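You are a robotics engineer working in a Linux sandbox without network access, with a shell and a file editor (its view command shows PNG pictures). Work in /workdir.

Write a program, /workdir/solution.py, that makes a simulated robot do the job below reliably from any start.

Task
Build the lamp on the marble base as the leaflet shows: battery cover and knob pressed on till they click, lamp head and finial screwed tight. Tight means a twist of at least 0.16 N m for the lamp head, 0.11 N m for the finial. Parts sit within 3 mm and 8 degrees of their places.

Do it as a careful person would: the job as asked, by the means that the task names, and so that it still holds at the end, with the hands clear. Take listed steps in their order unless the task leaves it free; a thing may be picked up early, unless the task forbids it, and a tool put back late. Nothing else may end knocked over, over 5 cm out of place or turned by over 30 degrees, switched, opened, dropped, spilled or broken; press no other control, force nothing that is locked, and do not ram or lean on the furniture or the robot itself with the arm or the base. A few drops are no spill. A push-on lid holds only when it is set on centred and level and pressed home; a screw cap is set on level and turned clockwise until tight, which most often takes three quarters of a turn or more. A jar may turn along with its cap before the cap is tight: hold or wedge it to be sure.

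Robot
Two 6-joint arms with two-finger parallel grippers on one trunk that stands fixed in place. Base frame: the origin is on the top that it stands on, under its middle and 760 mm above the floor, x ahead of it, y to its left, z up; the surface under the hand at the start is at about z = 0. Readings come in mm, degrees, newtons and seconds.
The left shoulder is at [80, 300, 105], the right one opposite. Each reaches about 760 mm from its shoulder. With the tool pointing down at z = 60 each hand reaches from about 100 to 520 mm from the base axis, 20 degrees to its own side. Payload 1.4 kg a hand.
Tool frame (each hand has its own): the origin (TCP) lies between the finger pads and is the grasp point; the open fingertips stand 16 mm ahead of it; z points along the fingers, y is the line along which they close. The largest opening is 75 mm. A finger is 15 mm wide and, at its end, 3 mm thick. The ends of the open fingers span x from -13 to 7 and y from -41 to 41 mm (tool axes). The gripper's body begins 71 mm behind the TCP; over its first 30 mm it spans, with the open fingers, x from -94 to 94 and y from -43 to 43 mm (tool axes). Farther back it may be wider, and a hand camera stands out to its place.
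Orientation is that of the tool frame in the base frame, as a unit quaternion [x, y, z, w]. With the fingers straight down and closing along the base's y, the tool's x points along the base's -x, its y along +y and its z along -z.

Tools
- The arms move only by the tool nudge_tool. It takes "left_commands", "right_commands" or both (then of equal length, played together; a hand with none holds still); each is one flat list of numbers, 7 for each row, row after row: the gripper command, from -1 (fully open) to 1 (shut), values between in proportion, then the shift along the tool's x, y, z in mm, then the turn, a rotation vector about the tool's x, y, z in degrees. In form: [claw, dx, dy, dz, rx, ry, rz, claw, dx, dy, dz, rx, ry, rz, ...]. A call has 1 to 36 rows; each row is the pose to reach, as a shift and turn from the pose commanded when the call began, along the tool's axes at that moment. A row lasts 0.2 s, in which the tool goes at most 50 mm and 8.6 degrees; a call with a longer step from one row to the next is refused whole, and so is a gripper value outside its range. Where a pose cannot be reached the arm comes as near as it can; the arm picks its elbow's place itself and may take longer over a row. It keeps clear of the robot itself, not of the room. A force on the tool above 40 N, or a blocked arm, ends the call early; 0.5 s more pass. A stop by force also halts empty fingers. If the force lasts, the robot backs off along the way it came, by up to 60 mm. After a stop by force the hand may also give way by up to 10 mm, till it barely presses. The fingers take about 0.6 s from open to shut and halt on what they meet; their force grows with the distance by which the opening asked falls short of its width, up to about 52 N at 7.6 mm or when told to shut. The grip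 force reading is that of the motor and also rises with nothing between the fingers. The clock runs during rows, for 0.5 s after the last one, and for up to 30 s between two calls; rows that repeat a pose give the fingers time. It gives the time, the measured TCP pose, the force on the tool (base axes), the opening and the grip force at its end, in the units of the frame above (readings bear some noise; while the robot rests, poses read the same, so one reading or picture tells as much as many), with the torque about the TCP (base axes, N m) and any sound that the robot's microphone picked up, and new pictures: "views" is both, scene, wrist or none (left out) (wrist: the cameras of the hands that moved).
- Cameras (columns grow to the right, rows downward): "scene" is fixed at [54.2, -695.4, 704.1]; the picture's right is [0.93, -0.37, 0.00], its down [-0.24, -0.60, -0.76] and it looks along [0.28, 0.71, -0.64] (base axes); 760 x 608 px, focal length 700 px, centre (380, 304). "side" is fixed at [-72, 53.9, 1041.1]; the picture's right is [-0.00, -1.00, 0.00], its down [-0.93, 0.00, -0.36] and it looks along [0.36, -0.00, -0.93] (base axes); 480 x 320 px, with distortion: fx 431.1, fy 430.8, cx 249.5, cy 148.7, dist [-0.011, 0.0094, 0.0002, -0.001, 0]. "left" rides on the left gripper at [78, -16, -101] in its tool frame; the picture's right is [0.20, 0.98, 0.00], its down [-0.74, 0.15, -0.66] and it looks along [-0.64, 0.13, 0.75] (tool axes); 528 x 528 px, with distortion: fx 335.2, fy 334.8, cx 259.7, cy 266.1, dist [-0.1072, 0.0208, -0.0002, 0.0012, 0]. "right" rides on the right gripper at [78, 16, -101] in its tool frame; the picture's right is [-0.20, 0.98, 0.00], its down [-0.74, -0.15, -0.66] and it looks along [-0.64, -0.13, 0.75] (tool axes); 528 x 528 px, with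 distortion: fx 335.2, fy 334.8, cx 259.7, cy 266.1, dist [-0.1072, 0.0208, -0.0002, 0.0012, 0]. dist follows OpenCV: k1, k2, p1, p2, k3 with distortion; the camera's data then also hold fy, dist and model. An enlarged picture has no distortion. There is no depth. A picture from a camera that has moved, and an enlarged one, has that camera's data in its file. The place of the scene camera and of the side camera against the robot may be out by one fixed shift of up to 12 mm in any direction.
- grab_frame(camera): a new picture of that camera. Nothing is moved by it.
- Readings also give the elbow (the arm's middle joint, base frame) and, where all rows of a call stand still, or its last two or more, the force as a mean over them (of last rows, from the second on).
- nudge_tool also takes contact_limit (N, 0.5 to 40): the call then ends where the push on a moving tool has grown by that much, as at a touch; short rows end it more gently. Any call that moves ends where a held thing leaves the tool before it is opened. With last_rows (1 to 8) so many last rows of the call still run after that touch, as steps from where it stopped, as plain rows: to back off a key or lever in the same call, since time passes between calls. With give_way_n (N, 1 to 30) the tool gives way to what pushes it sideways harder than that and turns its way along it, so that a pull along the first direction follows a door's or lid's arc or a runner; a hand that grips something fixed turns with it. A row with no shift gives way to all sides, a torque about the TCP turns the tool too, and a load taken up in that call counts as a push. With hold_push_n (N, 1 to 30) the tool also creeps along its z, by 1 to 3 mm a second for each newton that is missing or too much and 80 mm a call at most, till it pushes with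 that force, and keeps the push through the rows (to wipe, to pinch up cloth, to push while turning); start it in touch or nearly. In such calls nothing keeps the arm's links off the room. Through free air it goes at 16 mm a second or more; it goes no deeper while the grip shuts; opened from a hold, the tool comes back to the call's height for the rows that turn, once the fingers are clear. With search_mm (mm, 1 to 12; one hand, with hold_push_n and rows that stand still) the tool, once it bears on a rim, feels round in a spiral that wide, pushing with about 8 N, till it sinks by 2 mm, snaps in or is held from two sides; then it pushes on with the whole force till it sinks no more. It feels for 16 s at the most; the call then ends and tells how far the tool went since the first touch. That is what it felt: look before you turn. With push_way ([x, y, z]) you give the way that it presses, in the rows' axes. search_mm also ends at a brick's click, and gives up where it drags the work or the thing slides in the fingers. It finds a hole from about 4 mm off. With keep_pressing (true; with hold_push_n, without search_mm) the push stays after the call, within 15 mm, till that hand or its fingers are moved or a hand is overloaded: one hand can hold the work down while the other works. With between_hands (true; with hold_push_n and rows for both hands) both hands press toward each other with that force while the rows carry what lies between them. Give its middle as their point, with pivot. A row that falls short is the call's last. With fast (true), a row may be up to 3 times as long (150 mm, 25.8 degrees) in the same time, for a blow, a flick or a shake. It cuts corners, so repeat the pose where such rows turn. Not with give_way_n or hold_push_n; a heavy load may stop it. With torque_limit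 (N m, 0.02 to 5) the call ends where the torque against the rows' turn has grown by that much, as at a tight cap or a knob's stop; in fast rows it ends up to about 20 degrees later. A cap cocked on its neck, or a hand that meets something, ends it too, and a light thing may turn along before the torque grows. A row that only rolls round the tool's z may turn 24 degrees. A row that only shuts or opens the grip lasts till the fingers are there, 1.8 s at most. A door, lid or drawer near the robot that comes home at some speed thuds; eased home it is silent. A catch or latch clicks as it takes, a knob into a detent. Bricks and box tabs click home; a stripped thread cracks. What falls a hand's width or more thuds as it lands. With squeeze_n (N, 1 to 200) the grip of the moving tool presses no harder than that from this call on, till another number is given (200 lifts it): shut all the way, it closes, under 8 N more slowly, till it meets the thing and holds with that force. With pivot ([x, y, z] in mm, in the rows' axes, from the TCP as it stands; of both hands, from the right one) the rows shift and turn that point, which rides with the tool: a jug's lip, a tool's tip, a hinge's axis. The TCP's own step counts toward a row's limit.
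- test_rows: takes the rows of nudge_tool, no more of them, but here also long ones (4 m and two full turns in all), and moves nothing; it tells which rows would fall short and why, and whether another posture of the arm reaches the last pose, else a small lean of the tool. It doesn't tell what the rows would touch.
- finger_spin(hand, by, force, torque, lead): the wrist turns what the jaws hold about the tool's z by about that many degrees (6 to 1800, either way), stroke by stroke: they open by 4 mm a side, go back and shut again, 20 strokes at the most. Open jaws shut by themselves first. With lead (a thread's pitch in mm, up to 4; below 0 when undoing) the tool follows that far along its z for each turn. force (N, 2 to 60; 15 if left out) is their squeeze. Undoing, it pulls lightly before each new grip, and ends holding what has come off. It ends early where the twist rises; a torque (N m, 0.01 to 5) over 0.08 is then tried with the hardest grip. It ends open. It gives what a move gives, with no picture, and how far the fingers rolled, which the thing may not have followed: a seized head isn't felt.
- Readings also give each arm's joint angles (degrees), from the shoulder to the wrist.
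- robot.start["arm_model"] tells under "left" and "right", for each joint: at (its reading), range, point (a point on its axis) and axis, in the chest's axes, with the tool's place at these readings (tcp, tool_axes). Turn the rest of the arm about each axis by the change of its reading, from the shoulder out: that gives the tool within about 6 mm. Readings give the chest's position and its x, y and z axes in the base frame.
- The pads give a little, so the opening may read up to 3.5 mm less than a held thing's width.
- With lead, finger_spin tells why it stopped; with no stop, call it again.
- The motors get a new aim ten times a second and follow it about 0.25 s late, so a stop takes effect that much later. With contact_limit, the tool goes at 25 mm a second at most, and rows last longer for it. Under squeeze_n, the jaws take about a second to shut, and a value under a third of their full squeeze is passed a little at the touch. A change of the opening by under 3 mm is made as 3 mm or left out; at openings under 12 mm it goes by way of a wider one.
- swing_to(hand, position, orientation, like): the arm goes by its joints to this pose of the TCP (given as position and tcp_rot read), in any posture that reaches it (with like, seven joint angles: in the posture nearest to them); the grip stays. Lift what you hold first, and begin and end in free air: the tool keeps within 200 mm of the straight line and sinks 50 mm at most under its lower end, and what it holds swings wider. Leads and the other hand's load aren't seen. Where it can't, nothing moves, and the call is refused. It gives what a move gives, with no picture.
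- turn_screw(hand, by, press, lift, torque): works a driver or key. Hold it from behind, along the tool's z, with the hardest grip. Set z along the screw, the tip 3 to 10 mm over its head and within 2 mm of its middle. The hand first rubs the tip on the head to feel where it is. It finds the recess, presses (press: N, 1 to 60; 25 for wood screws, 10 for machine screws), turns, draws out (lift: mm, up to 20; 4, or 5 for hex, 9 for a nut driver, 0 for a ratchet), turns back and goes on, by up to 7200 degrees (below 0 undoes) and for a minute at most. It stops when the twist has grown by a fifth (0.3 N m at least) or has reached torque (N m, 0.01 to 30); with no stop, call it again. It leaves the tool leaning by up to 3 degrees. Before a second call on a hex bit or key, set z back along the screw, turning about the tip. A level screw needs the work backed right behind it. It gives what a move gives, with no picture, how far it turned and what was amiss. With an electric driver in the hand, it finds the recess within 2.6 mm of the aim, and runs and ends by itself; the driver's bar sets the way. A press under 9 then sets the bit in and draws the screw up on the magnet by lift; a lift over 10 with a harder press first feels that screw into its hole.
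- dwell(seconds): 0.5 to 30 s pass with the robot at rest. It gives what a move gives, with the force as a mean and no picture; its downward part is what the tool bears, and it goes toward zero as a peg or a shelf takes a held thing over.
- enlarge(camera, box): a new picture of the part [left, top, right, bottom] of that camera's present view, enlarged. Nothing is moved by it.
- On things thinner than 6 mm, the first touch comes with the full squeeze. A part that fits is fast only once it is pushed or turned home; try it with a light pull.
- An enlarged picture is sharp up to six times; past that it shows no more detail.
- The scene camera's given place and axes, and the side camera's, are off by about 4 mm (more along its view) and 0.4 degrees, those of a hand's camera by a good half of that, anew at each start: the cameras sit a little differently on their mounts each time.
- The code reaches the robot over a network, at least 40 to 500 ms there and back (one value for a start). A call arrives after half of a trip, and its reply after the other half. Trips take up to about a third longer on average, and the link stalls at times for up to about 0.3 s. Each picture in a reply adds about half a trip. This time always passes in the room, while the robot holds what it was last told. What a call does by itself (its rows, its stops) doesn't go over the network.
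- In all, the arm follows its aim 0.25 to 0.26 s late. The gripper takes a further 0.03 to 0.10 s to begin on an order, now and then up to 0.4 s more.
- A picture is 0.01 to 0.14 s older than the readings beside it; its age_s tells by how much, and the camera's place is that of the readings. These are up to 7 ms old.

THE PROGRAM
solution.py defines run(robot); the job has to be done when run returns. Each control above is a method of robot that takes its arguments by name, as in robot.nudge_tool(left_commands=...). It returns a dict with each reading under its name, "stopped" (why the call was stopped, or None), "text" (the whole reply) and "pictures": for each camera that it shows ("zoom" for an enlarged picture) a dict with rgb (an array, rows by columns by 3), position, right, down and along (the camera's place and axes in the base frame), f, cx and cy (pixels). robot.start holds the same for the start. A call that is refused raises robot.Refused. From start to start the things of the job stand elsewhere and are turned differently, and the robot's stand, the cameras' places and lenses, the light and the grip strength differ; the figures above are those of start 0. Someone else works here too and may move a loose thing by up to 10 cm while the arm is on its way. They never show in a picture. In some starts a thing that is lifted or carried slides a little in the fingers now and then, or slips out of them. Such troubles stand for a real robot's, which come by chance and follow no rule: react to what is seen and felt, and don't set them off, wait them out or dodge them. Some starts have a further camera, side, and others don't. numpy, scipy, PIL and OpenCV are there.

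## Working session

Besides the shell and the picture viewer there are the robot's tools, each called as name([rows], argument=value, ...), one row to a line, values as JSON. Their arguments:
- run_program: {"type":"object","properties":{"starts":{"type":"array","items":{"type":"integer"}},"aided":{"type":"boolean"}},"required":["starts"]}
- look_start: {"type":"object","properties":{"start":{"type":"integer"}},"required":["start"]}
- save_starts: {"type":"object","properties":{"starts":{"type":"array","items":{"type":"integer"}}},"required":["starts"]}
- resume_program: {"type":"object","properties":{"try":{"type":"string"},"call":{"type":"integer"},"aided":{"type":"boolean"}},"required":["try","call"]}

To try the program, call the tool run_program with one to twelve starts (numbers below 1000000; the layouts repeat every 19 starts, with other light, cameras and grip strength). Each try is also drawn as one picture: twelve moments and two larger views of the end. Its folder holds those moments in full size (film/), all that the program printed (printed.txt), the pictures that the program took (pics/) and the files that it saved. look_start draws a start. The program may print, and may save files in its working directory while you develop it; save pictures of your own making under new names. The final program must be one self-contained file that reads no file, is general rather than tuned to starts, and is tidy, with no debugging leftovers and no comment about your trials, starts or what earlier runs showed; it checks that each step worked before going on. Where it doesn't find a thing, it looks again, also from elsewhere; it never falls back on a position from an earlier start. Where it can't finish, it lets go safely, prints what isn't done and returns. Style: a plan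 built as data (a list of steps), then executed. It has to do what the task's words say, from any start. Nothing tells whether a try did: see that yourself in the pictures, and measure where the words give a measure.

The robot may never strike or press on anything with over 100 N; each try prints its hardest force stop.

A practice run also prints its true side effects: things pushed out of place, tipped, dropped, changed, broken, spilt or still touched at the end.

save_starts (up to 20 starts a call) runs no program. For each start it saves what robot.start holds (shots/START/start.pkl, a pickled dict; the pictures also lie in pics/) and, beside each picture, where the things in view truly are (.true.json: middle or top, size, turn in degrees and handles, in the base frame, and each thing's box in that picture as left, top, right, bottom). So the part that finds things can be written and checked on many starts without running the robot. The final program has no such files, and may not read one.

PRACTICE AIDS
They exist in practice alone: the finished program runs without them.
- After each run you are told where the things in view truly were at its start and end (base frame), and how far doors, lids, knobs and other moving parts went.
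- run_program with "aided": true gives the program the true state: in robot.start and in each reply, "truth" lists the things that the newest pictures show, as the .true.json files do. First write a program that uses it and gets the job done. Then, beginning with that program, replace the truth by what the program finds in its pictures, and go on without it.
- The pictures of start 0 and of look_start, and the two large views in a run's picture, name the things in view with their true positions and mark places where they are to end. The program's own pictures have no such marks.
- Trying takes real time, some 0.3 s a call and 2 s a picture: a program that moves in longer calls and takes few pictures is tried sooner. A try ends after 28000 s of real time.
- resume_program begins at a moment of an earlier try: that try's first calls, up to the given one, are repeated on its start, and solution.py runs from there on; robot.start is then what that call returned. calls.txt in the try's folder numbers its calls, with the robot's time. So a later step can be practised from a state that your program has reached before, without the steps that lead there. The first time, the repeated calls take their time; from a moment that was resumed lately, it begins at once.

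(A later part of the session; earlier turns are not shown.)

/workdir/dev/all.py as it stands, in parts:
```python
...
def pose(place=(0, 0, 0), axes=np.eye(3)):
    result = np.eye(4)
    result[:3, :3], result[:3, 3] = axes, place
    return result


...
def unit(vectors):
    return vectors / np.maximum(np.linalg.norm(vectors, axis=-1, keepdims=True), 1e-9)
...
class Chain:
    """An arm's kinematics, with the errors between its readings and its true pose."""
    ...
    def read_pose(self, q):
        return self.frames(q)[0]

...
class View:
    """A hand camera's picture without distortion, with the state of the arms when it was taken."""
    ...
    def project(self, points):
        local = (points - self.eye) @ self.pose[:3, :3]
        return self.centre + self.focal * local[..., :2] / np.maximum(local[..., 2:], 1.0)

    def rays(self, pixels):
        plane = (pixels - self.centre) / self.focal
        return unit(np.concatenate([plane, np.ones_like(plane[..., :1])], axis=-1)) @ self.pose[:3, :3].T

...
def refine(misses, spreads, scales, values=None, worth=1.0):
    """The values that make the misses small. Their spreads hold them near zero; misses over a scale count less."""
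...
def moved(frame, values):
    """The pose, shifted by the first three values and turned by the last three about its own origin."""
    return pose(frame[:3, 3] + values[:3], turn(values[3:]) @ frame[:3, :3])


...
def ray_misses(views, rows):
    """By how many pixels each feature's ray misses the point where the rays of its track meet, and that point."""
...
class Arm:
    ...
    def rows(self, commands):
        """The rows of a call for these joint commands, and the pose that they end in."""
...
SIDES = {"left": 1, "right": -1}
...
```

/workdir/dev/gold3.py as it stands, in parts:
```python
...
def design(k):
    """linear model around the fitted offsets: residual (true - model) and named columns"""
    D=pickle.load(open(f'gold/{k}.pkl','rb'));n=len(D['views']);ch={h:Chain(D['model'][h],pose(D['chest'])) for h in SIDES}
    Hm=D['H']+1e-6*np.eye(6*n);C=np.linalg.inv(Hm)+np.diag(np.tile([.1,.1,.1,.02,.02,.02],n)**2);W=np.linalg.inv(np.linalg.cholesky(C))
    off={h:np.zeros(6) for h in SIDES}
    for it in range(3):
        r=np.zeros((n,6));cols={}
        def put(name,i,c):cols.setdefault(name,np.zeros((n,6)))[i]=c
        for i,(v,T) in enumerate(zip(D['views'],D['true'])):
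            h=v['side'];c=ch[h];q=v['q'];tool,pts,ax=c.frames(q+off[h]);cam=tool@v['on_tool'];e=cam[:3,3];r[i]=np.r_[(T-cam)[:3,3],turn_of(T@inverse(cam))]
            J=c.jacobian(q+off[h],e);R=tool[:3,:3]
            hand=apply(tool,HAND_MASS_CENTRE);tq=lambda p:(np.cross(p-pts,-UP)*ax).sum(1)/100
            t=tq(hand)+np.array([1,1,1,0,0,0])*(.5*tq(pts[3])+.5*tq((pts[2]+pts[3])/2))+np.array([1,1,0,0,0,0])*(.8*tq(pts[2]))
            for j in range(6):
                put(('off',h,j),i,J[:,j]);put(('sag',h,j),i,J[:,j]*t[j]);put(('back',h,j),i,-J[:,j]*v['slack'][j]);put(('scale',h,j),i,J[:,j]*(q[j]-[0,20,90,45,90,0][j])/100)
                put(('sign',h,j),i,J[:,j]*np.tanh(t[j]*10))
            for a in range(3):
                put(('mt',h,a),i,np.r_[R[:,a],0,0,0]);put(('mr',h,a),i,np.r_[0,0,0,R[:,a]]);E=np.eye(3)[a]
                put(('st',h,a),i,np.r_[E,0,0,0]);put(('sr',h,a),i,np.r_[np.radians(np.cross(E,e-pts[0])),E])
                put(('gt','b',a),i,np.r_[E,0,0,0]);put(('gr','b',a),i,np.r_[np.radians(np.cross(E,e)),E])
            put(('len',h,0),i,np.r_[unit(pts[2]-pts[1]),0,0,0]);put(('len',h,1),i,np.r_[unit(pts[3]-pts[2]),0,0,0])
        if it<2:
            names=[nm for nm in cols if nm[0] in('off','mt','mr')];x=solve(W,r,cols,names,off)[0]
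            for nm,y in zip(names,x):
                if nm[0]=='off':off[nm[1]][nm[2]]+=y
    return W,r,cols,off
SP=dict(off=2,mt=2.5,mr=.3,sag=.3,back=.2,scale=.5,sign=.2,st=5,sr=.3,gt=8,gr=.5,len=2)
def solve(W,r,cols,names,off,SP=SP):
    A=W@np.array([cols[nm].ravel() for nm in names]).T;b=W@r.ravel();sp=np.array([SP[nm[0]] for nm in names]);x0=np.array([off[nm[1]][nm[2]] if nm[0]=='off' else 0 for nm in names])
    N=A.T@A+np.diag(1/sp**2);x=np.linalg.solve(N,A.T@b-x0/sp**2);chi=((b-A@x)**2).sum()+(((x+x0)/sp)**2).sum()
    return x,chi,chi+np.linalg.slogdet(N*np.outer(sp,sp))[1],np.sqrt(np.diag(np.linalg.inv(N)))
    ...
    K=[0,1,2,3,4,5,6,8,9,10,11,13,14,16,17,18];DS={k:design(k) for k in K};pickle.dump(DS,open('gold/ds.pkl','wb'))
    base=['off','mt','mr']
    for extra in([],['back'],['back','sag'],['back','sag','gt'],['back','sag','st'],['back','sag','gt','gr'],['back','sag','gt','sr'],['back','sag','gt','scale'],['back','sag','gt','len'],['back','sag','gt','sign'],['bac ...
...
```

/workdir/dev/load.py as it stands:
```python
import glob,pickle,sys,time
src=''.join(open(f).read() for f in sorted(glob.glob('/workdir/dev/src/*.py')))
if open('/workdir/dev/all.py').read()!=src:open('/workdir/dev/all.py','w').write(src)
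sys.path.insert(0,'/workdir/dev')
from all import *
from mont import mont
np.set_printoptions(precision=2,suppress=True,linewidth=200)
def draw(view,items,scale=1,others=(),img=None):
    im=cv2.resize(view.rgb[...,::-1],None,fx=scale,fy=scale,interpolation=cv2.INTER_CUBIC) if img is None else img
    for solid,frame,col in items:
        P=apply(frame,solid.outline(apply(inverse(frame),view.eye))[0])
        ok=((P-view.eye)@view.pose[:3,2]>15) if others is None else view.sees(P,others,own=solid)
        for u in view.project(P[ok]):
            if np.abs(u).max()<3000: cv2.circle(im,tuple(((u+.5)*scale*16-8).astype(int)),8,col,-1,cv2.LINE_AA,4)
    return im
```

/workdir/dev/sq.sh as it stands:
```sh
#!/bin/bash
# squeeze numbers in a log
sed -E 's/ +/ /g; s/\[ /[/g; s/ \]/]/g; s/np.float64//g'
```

```bash
cd /workdir/dev && cat > gold4.py <<'EOF'
from gold3 import *
DS=pickle.load(open('gold/ds.pkl','rb'));K=[0,1,3,4,6,10,11,13,14,16,17,18]
def prep(k,sj,sc=(0,0)):
    W,r,cols,off=DS[k];C=np.linalg.inv(W.T@W)*2;n=len(r)
    for nm,c in cols.items():
        if nm[0]=='off':
            for i in range(n):C[6*i:6*i+6,6*i:6*i+6]+=np.outer(c[i],c[i])*sj[nm[2]]**2
    C+=np.diag(np.tile([sc[0]]*3+[sc[1]]*3,n)**2)
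    return np.linalg.inv(np.linalg.cholesky(C)),r,cols,off,np.linalg.slogdet(C)[1]
def ev(extra,sj,sc=(0,0),SP=SP):
    o=[]
    for k in K:
        W,r,cols,off,ld=prep(k,sj,sc);x,chi,e,sd=solve(W,r,cols,[nm for nm in cols if nm[0] in ['off','mt','mr']+extra],off,SP);o.append((chi,e+ld))
    return np.array(o)
if __name__=='__main__':
    ex=['back','sag','gt','gr'];sj=np.full(6,.08)
    for it in range(2):
        for j in range(6):
            c=[0,.02,.04,.07,.1,.15,.2];sj[j]=c[np.argmin([ev(ex,np.where(np.arange(6)==j,s,sj))[:,1].sum() for s in c])]
    print(sj,ev(ex,sj)[:,0].round())
    for extra in(['back'],['back','sag'],['back','sag','gt'],['back','sag','st'],['back','sag','gt','gr'],['back','gt','gr'],['back','sag','st','sr'],['back','sag','gt','gr','scale'],['back','sag','gt','gr','len'],['back','sag','gt','gr','sign'],['back','sag','gt','gr','sr'],['back','sag','gt','gr','st'],['back','sag','scale','len']):
        o=ev(extra,sj);print(extra,o.mean(0).round())
    X={}
    for k in K:
        W,r,cols,off,ld=prep(k,sj);names=[nm for nm in cols if nm[0] in ['off','mt','mr']+ex];x,_,_,sd=solve(W,r,cols,names,off)
        for nm,y,s in zip(names,x,sd):X.setdefault((nm[0],nm[2]),[]).append((y+(off[nm[1]][nm[2]] if nm[0]=='off' else 0),s))
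    for g in['off','mt','mr']+ex:
        a=np.array([v for nm,v in X.items() if nm[0]==g]);print(g,'mean',a[:,:,0].mean(1),'sd',a[:,:,0].std(1),'err',a[:,:,1].mean(1))
EOF
python3 gold4.py | ./sq.sh
```

```text
[0.1 0.2 0.2 0.2 0.15 0.2] [168. 203. 209. 267. 479. 305. 86. 116. 225. 164. 303. 252.]
['back'] [554. 507.]
['back', 'sag'] [540. 504.]
['back', 'sag', 'gt'] [352. 330.]
['back', 'sag', 'st'] [262. 245.]
['back', 'sag', 'gt', 'gr'] [231. 218.]
['back', 'gt', 'gr'] [241. 217.]
['back', 'sag', 'st', 'sr'] [226. 214.]
['back', 'sag', 'gt', 'gr', 'scale'] [220. 216.]
['back', 'sag', 'gt', 'gr', 'len'] [215. 205.]
['back', 'sag', 'gt', 'gr', 'sign'] [227. 218.]
['back', 'sag', 'gt', 'gr', 'sr'] [223. 213.]
['back', 'sag', 'gt', 'gr', 'st'] [215. 209.]
['back', 'sag', 'scale', 'len'] [425. 402.]
off mean [0.09 0.23 0.09 0.76 0.31 0.3] sd [1.06 0.6 1.12 1.34 1.23 2.78] err [0.14 0.27 1.15 0.45 0.13 0.31]
mt mean [-1.54 -0.01 -0.76] sd [2.35 1.76 2.74] err [0.5 0.75 0.92]
mr mean [-0.12 0.04 0.01] sd [0.25 0.25 0.08] err [0.11 0.1 0.29]
back mean [0.15 0.05 0.04 0.05 0.1 0.07] sd [0.05 0.05 0.07 0.07 0.04 0.06] err [0.04 0.09 0.09 0.09 0.05 0.06]
sag mean [0. 0.05 0.05 0.08 0.14 0.] sd [0. 0.05 0.09 0.17 0.14 0.01] err [0.3 0.04 0.24 0.22 0.26 0.3]
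gt mean [5.65 -0.62 -2.86] sd [5.61 2.5 2.54] err [0.66 0.77 1.74]
gr mean [-0.08 -0.82 0.3] sd [0.25 0.35 0.84] err [0.12 0.15 0.1]
```

```bash
cd /workdir/dev && cat > gold5.py <<'EOF'
from gold4 import *
for k in map(int,sys.argv[1:]):
    D=pickle.load(open(f'gold/{k}.pkl','rb'));W,r,cols,off=DS[k];n=len(r)
    C=np.linalg.inv(W.T@W);sd=np.sqrt(np.diag(C)).reshape(-1,6)
    W2,r,cols,off,ld=prep(k,[.05]*6);names=[nm for nm in cols if nm[0] in ['off','mt','mr','back','gt','gr']];x,chi,_,_=solve(W2,r,cols,names,off)
    e=r-sum(y*cols[nm] for nm,y in zip(names,x));print(k,chi,[y.round(1) for nm,y in zip(names,x) if nm[0][0]=='g'])
    for i,v in enumerate(D['views']):
        print(i,v['side'][0],v['q'].round().astype(int),e[i,:3].round(1),e[i,3:],'sd',sd[i,:3].max().round(1),'n',(D['rows'][:,0]==i).sum(),(D['obs'][:,0]==i).sum())
EOF
python3 gold5.py 6 | ./sq.sh
```

```text
6 1108.8778667098863 [(16.0), (-0.1), (-4.3), (-0.5), (-0.3), (-0.4)]
0 l [19 -19 98 76 83 -15] [-2.9 0.7 -1.9] [-0.09 -0.72 0.24] sd 0.7 n 257 1
1 l [0 -20 99 71 61 -57] [-2. 0.6 -1.6] [-0.07 -0.01 0.19] sd 0.7 n 261 0
2 l [2 -8 87 79 49 -61] [-2.1 0. -1.1] [0.05 -0.24 0.21] sd 0.7 n 282 0
3 l [-12 -43 110 64 57 -7] [-3.2 0.5 -0.2] [0.01 -0.22 0.25] sd 0.9 n 246 1
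4 l [33 -12 90 71 86 19] [-3.7 -0.4 -2.9] [0.01 -0.78 0.08] sd 0.8 n 267 1
5 l [56 -24 102 73 115 22] [-3.2 0.7 -2.] [-0.01 -0.52 -0.22] sd 0.8 n 315 1
6 r [19 -19 99 76 83 -15] [-2.8 0.2 -0.2] [-0.08 -0.43 -0.13] sd 0.8 n 237 7
7 r [0 -21 100 71 60 -57] [-2.5 0.1 0.1] [-0.01 -0.33 -0.07] sd 0.7 n 274 3
8 r [2 -8 87 80 49 -60] [-2.2 0.2 0.7] [-0.15 -0.44 -0.06] sd 0.7 n 268 1
9 r [-11 -43 110 64 58 -7] [-2. 0. 0.4] [0.03 -0.44 -0.13] sd 1.1 n 251 4
10 r [32 -12 91 71 86 19] [-2.7 0.6 -0.] [-0.13 -0.36 -0.11] sd 0.7 n 272 5
11 r [56 -24 102 72 115 22] [-2.5 -0.1 -0.2] [-0.05 -0.35 0.03] sd 0.8 n 294 5
12 l [14 -17 114 73 83 -29] [-1.5 1.8 -0.5] [0.07 -0.45 0.1] sd 0.8 n 95 3
13 l [1 -19 107 81 99 47] [2.3 1.7 0.3] [-0.08 0.32 -0.21] sd 1.9 n 35 3
14 l [5 -20 110 77 102 60] [1.5 1.9 0.3] [-0.21 0.42 -0.12] sd 2.3 n 29 3
15 l [-5 -17 107 81 103 65] [0.9 1.2 0.9] [0.1 -0.06 -0.27] sd 2.9 n 30 2
16 l [18 -6 100 78 98 67] [-1.4 1. -1.2] [-0.07 -0.66 0.06] sd 1.5 n 28 4
17 l [6 12 73 77 91 12] [-0.2 -1.8 1.7] [0.32 0.16 0.32] sd 0.9 n 57 1
18 l [-3 34 53 77 92 6] [4.4 9.6 -1.2] [-0.89 0.87 -2.52] sd 1.7 n 23 0
19 l [63 -14 110 81 89 43] [0.6 -0.2 1.9] [-0.09 0.28 0.14] sd 2.2 n 26 2
20 l [74 -20 106 80 91 16] [-4.9 0.4 -1.7] [-0.05 -0.45 0.03] sd 1.6 n 30 1
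21 r [7 -17 108 79 95 26] [-2.4 -1.7 -0.7] [0.24 -0.45 -0.03] sd 1.1 n 13 6
22 r [9 -11 97 83 105 62] [-1.4 -2.8 -1.2] [0.41 -0.7 -0.14] sd 1.6 n 2 5
23 r [34 -20 115 75 98 44] [-3.2 -1.2 -1.8] [0.14 -0.53 -0.05] sd 0.8 n 42 6
24 r [55 -15 109 80 97 64] [-4. -1. -1.1] [0.19 -0.44 0.13] sd 1.0 n 37 4
25 r [69 -22 110 81 96 42] [-5. 0.8 -2.6] [-0.07 -0.54 -0.19] sd 1.1 n 46 1
26 r [21 20 70 62 98 19] [1.1 2.1 5.3] [-0.13 0.86 -0.26] sd 1.1 n 74 3
27 r [13 33 54 79 93 16] [6.2 -1.8 6.1] [0.5 1.88 -0.01] sd 1.6 n 24 4
28 r [-7 17 76 81 103 68] [1.7 -0.6 -2.5] [-0.14 0.28 -0.35] sd 979.6 n 0 2
29 r [-10 -9 109 73 72 -82] [-3.2 -0.1 -2.3] [-0.05 -0.68 -0.07] sd 0.6 n 54 8
```

```bash
cd /workdir/dev && cat > gold6.py <<'EOF'
"""direct fit of error models on SIFT tracks + part sightings"""
from gold3 import *
import types
def mk(d):
    v=types.SimpleNamespace(**d);v.rays=lambda px:View.rays(v,px);v.project=lambda p:View.project(v,p);return v
def direct(k,groups,SP=SP,anch=.3):
    D=pickle.load(open(f'gold/{k}.pkl','rb'));W,r0,cols,off=DS[k];V=[mk(d) for d in D['views']];rows=D['rows'];obs=D['obs'];X=D['X'];n=len(V)
    ch={h:Chain(D['model'][h],pose(D['chest'])) for h in SIDES};P0=[ch[v.side].read_pose(v.q+off[v.side])@v.on_tool for v in V]
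    names=[nm for nm in cols if nm[0] in groups];Cm=np.array([cols[nm].ravel() for nm in names]).T;m=len(names)
    x0=np.r_[[off[nm[1]][nm[2]] if nm[0]=='off' else 0 for nm in names],np.zeros(X.size)];oi,oj=obs[:,0].astype(int),obs[:,1].astype(int)
    foc=np.array([v.focal for v in V])[oi];cen=np.array([v.centre for v in V])[oi]
    def res(x):
        x=x-x0
        for v,P,y in zip(V,P0,(Cm@x[:m]).reshape(-1,6)):v.pose=moved(P,y);v.eye=v.pose[:3,3]
        T=np.array([v.pose for v in V])[oi];L=np.einsum('ni,nij->nj',(X+x[m:].reshape(-1,3))[oj]-T[:,:3,3],T[:,:3,:3])
        return np.r_[ray_misses(V,rows)[0].ravel(),(cen+foc*L[:,:2]/L[:,2:]-obs[:,2:4]).ravel()]
    sp=np.r_[[SP[nm[0]] for nm in names],np.tile([anch,anch,.15],len(X))];s=3*len(rows)
    x=refine(res,sp,[8,4,2,1,.5,.4,.4,.4],x0.copy(),np.r_[np.full(s,.2),np.ones(2*len(obs))]);r=res(x)
    return dict(zip(names,x)),np.median(np.abs(r[:s])),np.linalg.norm(r[s:].reshape(-1,2),axis=1),obs,V,r[:s].reshape(-1,3),rows
DS=pickle.load(open('gold/ds.pkl','rb'));B=['off','mt','mr','back']
if __name__=='__main__':
  for k in map(int,sys.argv[1:]):
    for g in (['gt'],['gt','gr'],['gt','gr','sag'],['st','sr','sag'],['gt','gr','sag','scale','len']):
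        x,a,b,*_=direct(k,B+g);print(k,g,a.round(3),np.percentile(b,[50,80,95]),np.array([y for nm,y in x.items() if nm[0] in('gt','gr')]),flush=True)
EOF
export OMP_NUM_THREADS=1; (python3 gold6.py 6 17 1 > g1.txt 2>&1 & python3 gold6.py 10 13 16 > g2.txt 2>&1; wait); cat g1.txt g2.txt | ./sq.sh
```

```text
6 ['gt'] 0.138 [1.3 2.68 4.75] [12.16 -5.65 6.86]
6 ['gt', 'gr'] 0.135 [0.51 1.07 1.78] [13.61 -0.18 -2.68 -1.25 -2.14 -0.51]
6 ['gt', 'gr', 'sag'] 0.116 [0.46 0.89 1.48] [14.43 0. -2.97 -1.33 -1.58 -0.48]
6 ['st', 'sr', 'sag'] 0.111 [0.39 0.65 1.02] []
6 ['gt', 'gr', 'sag', 'scale', 'len'] 0.11 [0.4 0.75 1.44] [15.38 -0.04 -3.1 -1.32 -1.85 -0.43]
17 ['gt'] 0.161 [0.58 0.82 1.49] [0.21 -1.74 3.54]
17 ['gt', 'gr'] 0.158 [0.47 0.75 1.04] [0.21 -0.01 -2.2 -0.61 -0.81 0.18]
17 ['gt', 'gr', 'sag'] 0.118 [0.32 0.52 0.96] [1.66 -0.11 -2.22 -0.62 -2.28 0.11]
17 ['st', 'sr', 'sag'] 0.118 [0.33 0.56 0.94] []
17 ['gt', 'gr', 'sag', 'scale', 'len'] 0.106 [0.3 0.49 0.92] [1.32 -0.13 -2.27 -0.67 -2.24 0.21]
1 ['gt'] 0.177 [1.11 4.02 10.73] [13.88 0.69 2.6]
1 ['gt', 'gr'] 0.136 [0.63 2.1 4.33] [10.17 -0.15 -1.91 -0.36 -3.3 1.16]
1 ['gt', 'gr', 'sag'] 0.12 [0.56 2.5 3.77] [10.29 -0.3 -2.19 -0.3 -2.34 1.13]
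1 ['st', 'sr', 'sag'] 0.115 [0.36 0.95 1.73] []
1 ['gt', 'gr', 'sag', 'scale', 'len'] 0.114 [0.66 2.07 4.25] [10.82 -0.13 -2.58 -0.27 -0.76 0.79]
10 ['gt'] 0.214 [3.25 5.13 8.69] [8.26 3.11 5.38]
10 ['gt', 'gr'] 0.169 [0.83 1.82 3.08] [10.71 -0.24 -1.66 -0.96 -1.68 1.46]
10 ['gt', 'gr', 'sag'] 0.135 [0.69 1.49 2.38] [11.73 -0.35 -1.48 -1. -2.04 1.38]
10 ['st', 'sr', 'sag'] 0.132 [0.69 1.27 1.77] []
10 ['gt', 'gr', 'sag', 'scale', 'len'] 0.121 [0.66 1.12 2.61] [12. -0.32 -1.93 -1.13 -3.19 1.47]
13 ['gt'] 0.182 [0.86 3.03 6.19] [-4.02 1.23 5.2]
13 ['gt', 'gr'] 0.158 [0.58 1.17 2.] [0.13 0.05 4.83 -0.56 -1.94 -1.08]
13 ['gt', 'gr', 'sag'] 0.14 [0.49 0.84 1.33] [1.1 0.13 4.45 -0.59 -1.88 -1.04]
13 ['st', 'sr', 'sag'] 0.14 [0.48 0.77 1.35] []
13 ['gt', 'gr', 'sag', 'scale', 'len'] 0.135 [0.42 0.72 1.21] [2. 0.17 4.34 -0.61 -2.97 -1.09]
16 ['gt'] 0.219 [1.28 2.21 4.01] [-0.34 5.71 1.88]
16 ['gt', 'gr'] 0.196 [0.61 1.3 2.49] [-0.28 -0.05 3.87 -0.81 -3.11 0.79]
16 ['gt', 'gr', 'sag'] 0.155 [0.52 0.98 1.89] [0.53 -0.11 4.63 -0.8 -8.91 0.73]
16 ['st', 'sr', 'sag'] 0.144 [0.29 0.47 1.06] []
16 ['gt', 'gr', 'sag', 'scale', 'len'] 0.126 [0.45 0.9 1.26] [1.39 -0.13 4.04 -0.99 -7.53 0.72]
```

```bash
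cd /workdir/dev && python3 - <<'EOF'
s=open('gold3.py').read()
s=s.replace("                put(('sign',h,j)","""                a1=unit(np.cross(ax[j],ax[j-1] if j and abs(ax[j]@ax[j-1])<.5 else (pts[j]-pts[j-1] if j else np.array([1.,0,0]))));a2=np.cross(ax[j],a1)
                if j:
                  for b,a in enumerate((a1,a2)):put(('tilt',h,2*j+b),i,np.r_[np.radians(np.cross(a,e-pts[j])),a]);put(('sh',h,2*j+b),i,np.r_[a,0,0,0])
                for N in(1,2,3,4):
                  for b,fn in enumerate((np.sin,np.cos)):put((f'h{N}',h,2*j+b),i,J[:,j]*fn(np.radians(N*q[j])))
                put(('sign',h,j)""")
s=s.replace("len=2)","len=2,tilt=.3,sh=1.5,h1=.7,h2=.5,h3=.3,h4=.2)")
s=s[:s.index("    base=['off'")]
open('gold3.py','w').write(s)
s=open('gold6.py').read()
s=s.replace("def direct(k,groups,SP=SP,anch=.3):","def direct(k,groups,SP=SP,anch=.3,lens=0):").replace("np.zeros(X.size)];","np.zeros(X.size+8)];")
s=s.replace("x[m:].reshape(-1,3))[oj]","x[m:-8].reshape(-1,3))[oj]").replace("np.tile([anch,anch,.15],len(X))]","np.tile([anch,anch,.15],len(X)),np.tile([.02,.02,3,3],2)*(lens+1e-6)]")
s=s.replace("        return np.r_[ray_misses(V,rows)[0].ravel(),(cen+foc*L[:,:2]/L[:,2:]-obs[:,2:4]).ravel()]","""        def fix(i,u):
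            p=x[-8:].reshape(2,4)[side[i]];d=u-264;return u+d*(p[:,:1]+p[:,1:2]*(d**2).sum(1,keepdims=True)/335**2)+p[:,2:]
        return np.r_[ray_misses(V,np.c_[rows[:,:2],fix(rows[:,0].astype(int),rows[:,2:])])[0].ravel(),(cen+foc*L[:,:2]/L[:,2:]-fix(oi,obs[:,2:4])).ravel()]""")
s=s.replace("    def res(x):","    side=np.array([int(v.side=='right') for v in V])\n    def res(x):").replace("return dict(zip(names,x)),","return {**dict(zip(names,x)),('lens',0,0):x[-8:]},")
s=s[:s.index("    for g in (")]+"""    for g,l in ((['gt','gr','sag'],1),(['st','sr','sag','tilt','sh'],0),(['gt','gr','sag','h1'],0),(['gt','gr','sag','h2'],0),(['gt','gr','sag','h4'],0)):
        x,a,b,*_=direct(k,B+g,lens=l);print(k,g,a.round(3),np.percentile(b,[50,80,95]),np.array([x.get((n,'b',i),0) for n in('gt','gr') for i in range(3)]),x['lens',0,0]*np.tile([100,100,1,1],2) if l else '',flush=True)
"""
open('gold6.py','w').write(s)
EOF
export OMP_NUM_THREADS=1; python3 gold3.py;  (python3 gold6.py 6 1 > g1.txt 2>&1 & python3 gold6.py 10 13 > g2.txt 2>&1; wait); cat g1.txt g2.txt | ./sq.sh
```

```text
6 ['gt', 'gr', 'sag'] 0.113 [0.48 0.93 1.29] [14.39 -3.08 -1.84 0.01 -1.36 -0.45] [-0.58 0.06 0.86 -1.43 -0.27 -0.06 0.16 -0.45]
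6 ['st', 'sr', 'sag', 'tilt', 'sh'] 0.103 [0.32 0.56 0.86] [0 0 0 0 0 0] 
6 ['gt', 'gr', 'sag', 'h1'] 0.106 [0.39 0.63 1.08] [15.51 -3.35 -2.18 -0.05 -1.34 -0.36] 
6 ['gt', 'gr', 'sag', 'h2'] 0.105 [0.36 0.64 0.84] [15.32 -3.3 -2.01 -0.05 -1.39 -0.34] 
6 ['gt', 'gr', 'sag', 'h4'] 0.107 [0.33 0.67 0.9] [14.42 -3.15 -1.57 -0.03 -1.35 -0.39] 
1 ['gt', 'gr', 'sag'] 0.114 [0.63 2.1 3.85] [10.48 -2.56 -1.9 -0.23 -0.27 1.11] [-0.6 -0.5 0.92 0.86 -0.6 0.16 -0.18 -1.01]
1 ['st', 'sr', 'sag', 'tilt', 'sh'] 0.103 [0.32 0.76 1.14] [0 0 0 0 0 0] 
1 ['gt', 'gr', 'sag', 'h1'] 0.11 [0.53 1.43 3.29] [10.45 -3.04 -2.09 -0.09 -0.35 0.84] 
1 ['gt', 'gr', 'sag', 'h2'] 0.107 [0.54 1.44 3.08] [10.26 -3.12 -2.06 -0.11 -0.32 0.94] 
1 ['gt', 'gr', 'sag', 'h4'] 0.105 [0.5 1.54 3.23] [10.99 -2.43 -3.05 -0.12 -0.44 1.02] 
10 ['gt', 'gr', 'sag'] 0.131 [0.67 1.39 2.48] [12.13 -1.57 -2.9 -0.42 -0.98 1.36] [-0.81 -0.3 0.78 -1.56 -0.88 -0.05 -0.62 -0.95]
10 ['st', 'sr', 'sag', 'tilt', 'sh'] 0.112 [0.53 1.08 1.92] [0 0 0 0 0 0] 
10 ['gt', 'gr', 'sag', 'h1'] 0.113 [0.62 1.2 2.62] [12.05 -1.82 -1.91 -0.3 -1.07 1.52] 
10 ['gt', 'gr', 'sag', 'h2'] 0.109 [0.58 1.18 2.46] [11.89 -1.67 -1.59 -0.32 -1.11 1.49] 
10 ['gt', 'gr', 'sag', 'h4'] 0.113 [0.6 1.18 2.21] [11.57 -1.35 -2.25 -0.35 -1.02 1.35] 
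13 ['gt', 'gr', 'sag'] 0.132 [0.41 0.82 1.4] [1.14 4.5 -2.26 0.12 -0.61 -1.07] [-0.95 -0.63 1.29 -0.32 -0.57 -0.07 -0.02 -0.83]
13 ['st', 'sr', 'sag', 'tilt', 'sh'] 0.12 [0.29 0.61 1.17] [0 0 0 0 0 0] 
13 ['gt', 'gr', 'sag', 'h1'] 0.115 [0.33 0.58 0.92] [1.9 4.52 -2.58 0.23 -0.77 -1.01] 
13 ['gt', 'gr', 'sag', 'h2'] 0.112 [0.3 0.52 0.81] [1.63 4.46 -2.37 0.23 -0.83 -0.97] 
13 ['gt', 'gr', 'sag', 'h4'] 0.114 [0.3 0.59 0.96] [1.44 4.48 -1.82 0.13 -0.8 -0.99] 
```

```bash
cd /workdir/dev && cat > gold7.py <<'EOF'
from gold6 import *
for k in map(int,sys.argv[1:]):
    x,a,b,obs,V,r,rows=direct(k,B+['st','sr','sag'],{**SP,'st':15,'sr':2,'off':3,'sag':.5})
    print(k,a.round(3),np.percentile(b,[50,80,95]))
    for h in SIDES:print('  ',h[0],*[g+str(np.round([y for nm,y in x.items() if nm[:2]==(g,h)],1 if g in('st','mt','off','sr') else 2)) for g in('off','st','sr','mt','sag')],flush=True)
EOF
export OMP_NUM_THREADS=1; (python3 gold7.py 6 1 17 3 0 11 > g1.txt 2>&1 & python3 gold7.py 10 13 16 14 18 4 > g2.txt 2>&1; wait); cat g1.txt g2.txt | ./sq.sh
```

```text
6 0.11 [0.39 0.62 0.94]
 l off[0.1 0.6 -1. 3.3 0.8 -0.3] st[15.3 -1.9 -4.6] sr[-0. -1. -0.] mt[-2.8 -1.4 1.7] sag[0. 0. 0.28 0.04 0.52 -0.]
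 r off[0. 0.9 -0.1 1.1 -0.9 3.2] st[11. -5.3 0.2] sr[-0. -1.7 0.] mt[-3.4 3.7 1.4] sag[0. 0.03 0.34 0.13 0.64 0.08]
1 0.115 [0.38 0.89 1.54]
 l off[0.1 0.5 -1.7 1. 0.2 -7.1] st[4.3 -4.7 -3.4] sr[-0.1 -0.9 -0.1] mt[-3.9 0.2 -0.2] sag[0. 0.04 0.38 0.28 0.57 0.04]
 r off[0.1 0.5 -1.4 4.6 0.4 -1.] st[15.7 1.1 -6.1] sr[0. -0.6 0.] mt[-1.8 2.2 -2.5] sag[0. -0.01 0.18 0.05 0.68 -0.08]
17 0.116 [0.31 0.52 0.96]
 l off[0.1 0.5 -3.9 0.6 0.9 -2.9] st[0.1 -2.4 -3.7] sr[-0.1 -0.6 -0.1] mt[-1.4 -1.9 -0.5] sag[0. 0.03 0.66 -0.2 0.7 -0.1]
 r off[0.1 0.1 -1.3 0.2 1. 3.4] st[1.6 -1.6 -1.2] sr[-0.1 -0.7 0.1] mt[-0.6 1.5 -2.2] sag[0. 0.04 0.32 0.2 0.86 -0.07]
3 0.119 [0.52 1.05 1.47]
 l off[0.2 1.4 -5.9 2. 0.7 -0.6] st[2. -0.5 -8.8] sr[-0.1 -1.2 -0.1] mt[-2.8 1. -1.1] sag[0. -0.01 0.91 -0.44 0.48 -0.21]
 r off[-0.4 0.9 -6.2 0.3 -2. -0.2] st[-5.9 -2.2 -7.8] sr[-0.4 -1.1 -0.2] mt[-0.5 2.1 -1.9] sag[0. 0.01 0.97 -0.41 0.87 -0.26]
0 0.121 [0.32 0.74 1.53]
 l off[0. 0.2 -4.3 0.4 -0.3 1.2] st[-2.8 1.8 -6.4] sr[0.1 -0.6 -0.] mt[1.3 1. 1.1] sag[0. 0.01 0.7 -0.28 1.09 -0.09]
 r off[-0. 0.6 -2. 2.4 -0.4 -1.] st[9.2 -0.8 -4.7] sr[-0.1 -1. -0.] mt[0.4 0.3 0.5] sag[0. 0.01 0.38 0.14 0.93 -0.04]
11 0.133 [0.5 0.89 1.44]
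 l off[0.3 0.2 0.1 -1. 0.6 -2.] st[2.9 -1. 0.] sr[-0.2 -1. -0.2] mt[1.3 -1.1 -4.9] sag[0. 0.04 0.31 0.2 -0.01 0.02]
 r off[0.5 0.5 -3.5 0.1 1.8 2.3] st[-1.1 -1.9 -2.4] sr[0. -1.2 0.2] mt[-4.6 0.5 3.4] sag[0. 0.04 0.66 0.15 1.25 0.11]
10 0.132 [0.63 1.16 1.74]
 l off[0.1 0.7 -3.6 0.7 0.2 -1.7] st[3.2 -1.9 -2.8] sr[-0.1 -1.1 -0.] mt[-2.6 -1.6 4.2] sag[0. 0.04 0.76 -0.06 0.86 -0.14]
 r off[0.5 0.4 0.9 3. 1.8 -3.7] st[18. 1.8 0.6] sr[-0.5 -1.1 0.2] mt[-0.7 0.7 2.6] sag[0. 0.05 0.17 0.39 0.72 -0.09]
13 0.14 [0.43 0.77 1.29]
 l off[-0.3 0.6 -1.3 2.3 -1.3 2.4] st[6.4 3. -3.4] sr[0.1 -0.7 0.1] mt[-3.1 1. 4.4] sag[0. 0.02 0.14 0.06 0.8 0.03]
 r off[0.4 -0.3 -1.2 -2. 2.3 -0.8] st[-4.9 2.9 -0.6] sr[0.2 -0.6 0.2] mt[-4.3 2.2 1.2] sag[0. 0.03 0.46 0.01 0.62 0.04]
16 0.137 [0.27 0.49 1.02]
 l off[-0.3 1.4 -10.5 3. -1.6 6.1] st[-4.5 6.6 -16.8] sr[0.4 -1.1 0.1] mt[-1.4 -3.4 3.1] sag[0. -0.05 1.4 -1.21 1.37 -0.28]
 r off[0.3 0.2 -2.8 1. 1.6 0.] st[4. 2.2 -4.5] sr[0.1 -0.7 0.1] mt[-0.3 -0.1 -0.3] sag[0. 0.02 0.59 -0.17 0.4 -0.09]
14 0.101 [0.27 0.51 0.82]
 l off[0.3 0.8 -2.4 2.3 2.7 0.1] st[6. -4.1 -7.2] sr[-0.2 -1. -0.1] mt[1.3 -0.8 -2.6] sag[0. 0.02 0.31 -0.1 0.61 0.1]
 r off[0.1 0.6 -1.2 0.8 0.7 -1.2] st[4.1 2. -4.1] sr[-0. -1.4 0.] mt[0.4 0.1 -2.5] sag[0. 0.04 0.26 0.19 0.96 0.06]
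18 0.114 [0.43 0.87 2.01]
 l off[0.1 -0.1 -1.7 0.7 0.5 4.2] st[1.8 2.2 -4.1] sr[-0. -0.2 -0.1] mt[-2.9 -1.4 1.6] sag[0. 0.02 0.28 0.19 0.51 0.07]
 r off[-0.1 1. -2.6 4.9 -0.9 5.4] st[18. -5.3 -8.1] sr[-0.2 -1.6 -0.] mt[2.4 2.1 -3.6] sag[0. 0.02 0.47 0.06 1.47 0.09]
4 0.12 [0.46 0.8 1.33]
 l off[0.1 0.9 -5.3 1.6 0.3 3.] st[2.2 1.9 -7.1] sr[0.1 -1.1 -0.] mt[-5. 0.8 1.7] sag[0. -0. 0.97 -0.5 0.48 -0.01]
 r off[-0.5 0.9 -6.9 0.8 -2.5 -0.6] st[-4.1 -3.4 -8.3] sr[-0.3 -1.1 -0.2] mt[1.8 0.1 0.8] sag[0. 0.02 1.09 -0.34 0.89 -0.13]
```

```bash
cd /workdir/dev && ls && wc -l src/*
```

```text
006_start0.npy
006_start0_x.npy
006_start0_x2.npy
006_start5.npy
006_start5_x.npy
006_start5_x2.npy
009_start0.new
009_start0.npy
009_start0.pkl
009_start13.new
009_start13.npy
009_start13.pkl
009_start2.new
009_start2.npy
009_start2.pkl
a.txt
all.py
b.txt
build.py
ck
data.py
e1.py
e2.py
e3.py
g1.txt
g2.txt
gold
gold1.py
gold2.py
gold3.py
gold4.py
gold5.py
gold6.py
gold7.py
harness.py
ident.py
kin.py
lib0.py
load.py
m.png
m1.png
m2.png
m3.png
mont.py
pfit.py
pfit2.py
prior.py
sfm.py
sq.sh
src
start.pkl
t1.py
t10.py
t11.py
t12.py
t13.py
t14.py
t15.py
t16.py
t17.py
t2.py
t3.py
t4.py
t5.py
t6.py
t7.py
t8.py
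t9.py
  100 src/00_head.py
   95 src/10_solids.py
   83 src/20_chain.py
   35 src/25_hand.py
   68 src/30_view.py
  134 src/35_fit.py
   67 src/40_calib.py
  187 src/45_arm.py
   24 src/50_models.py
   61 src/52_parts.py
  129 src/55_rig.py
  149 src/60_survey.py
   88 src/70_hands.py
  155 src/80_lamp.py
 1375 total
```

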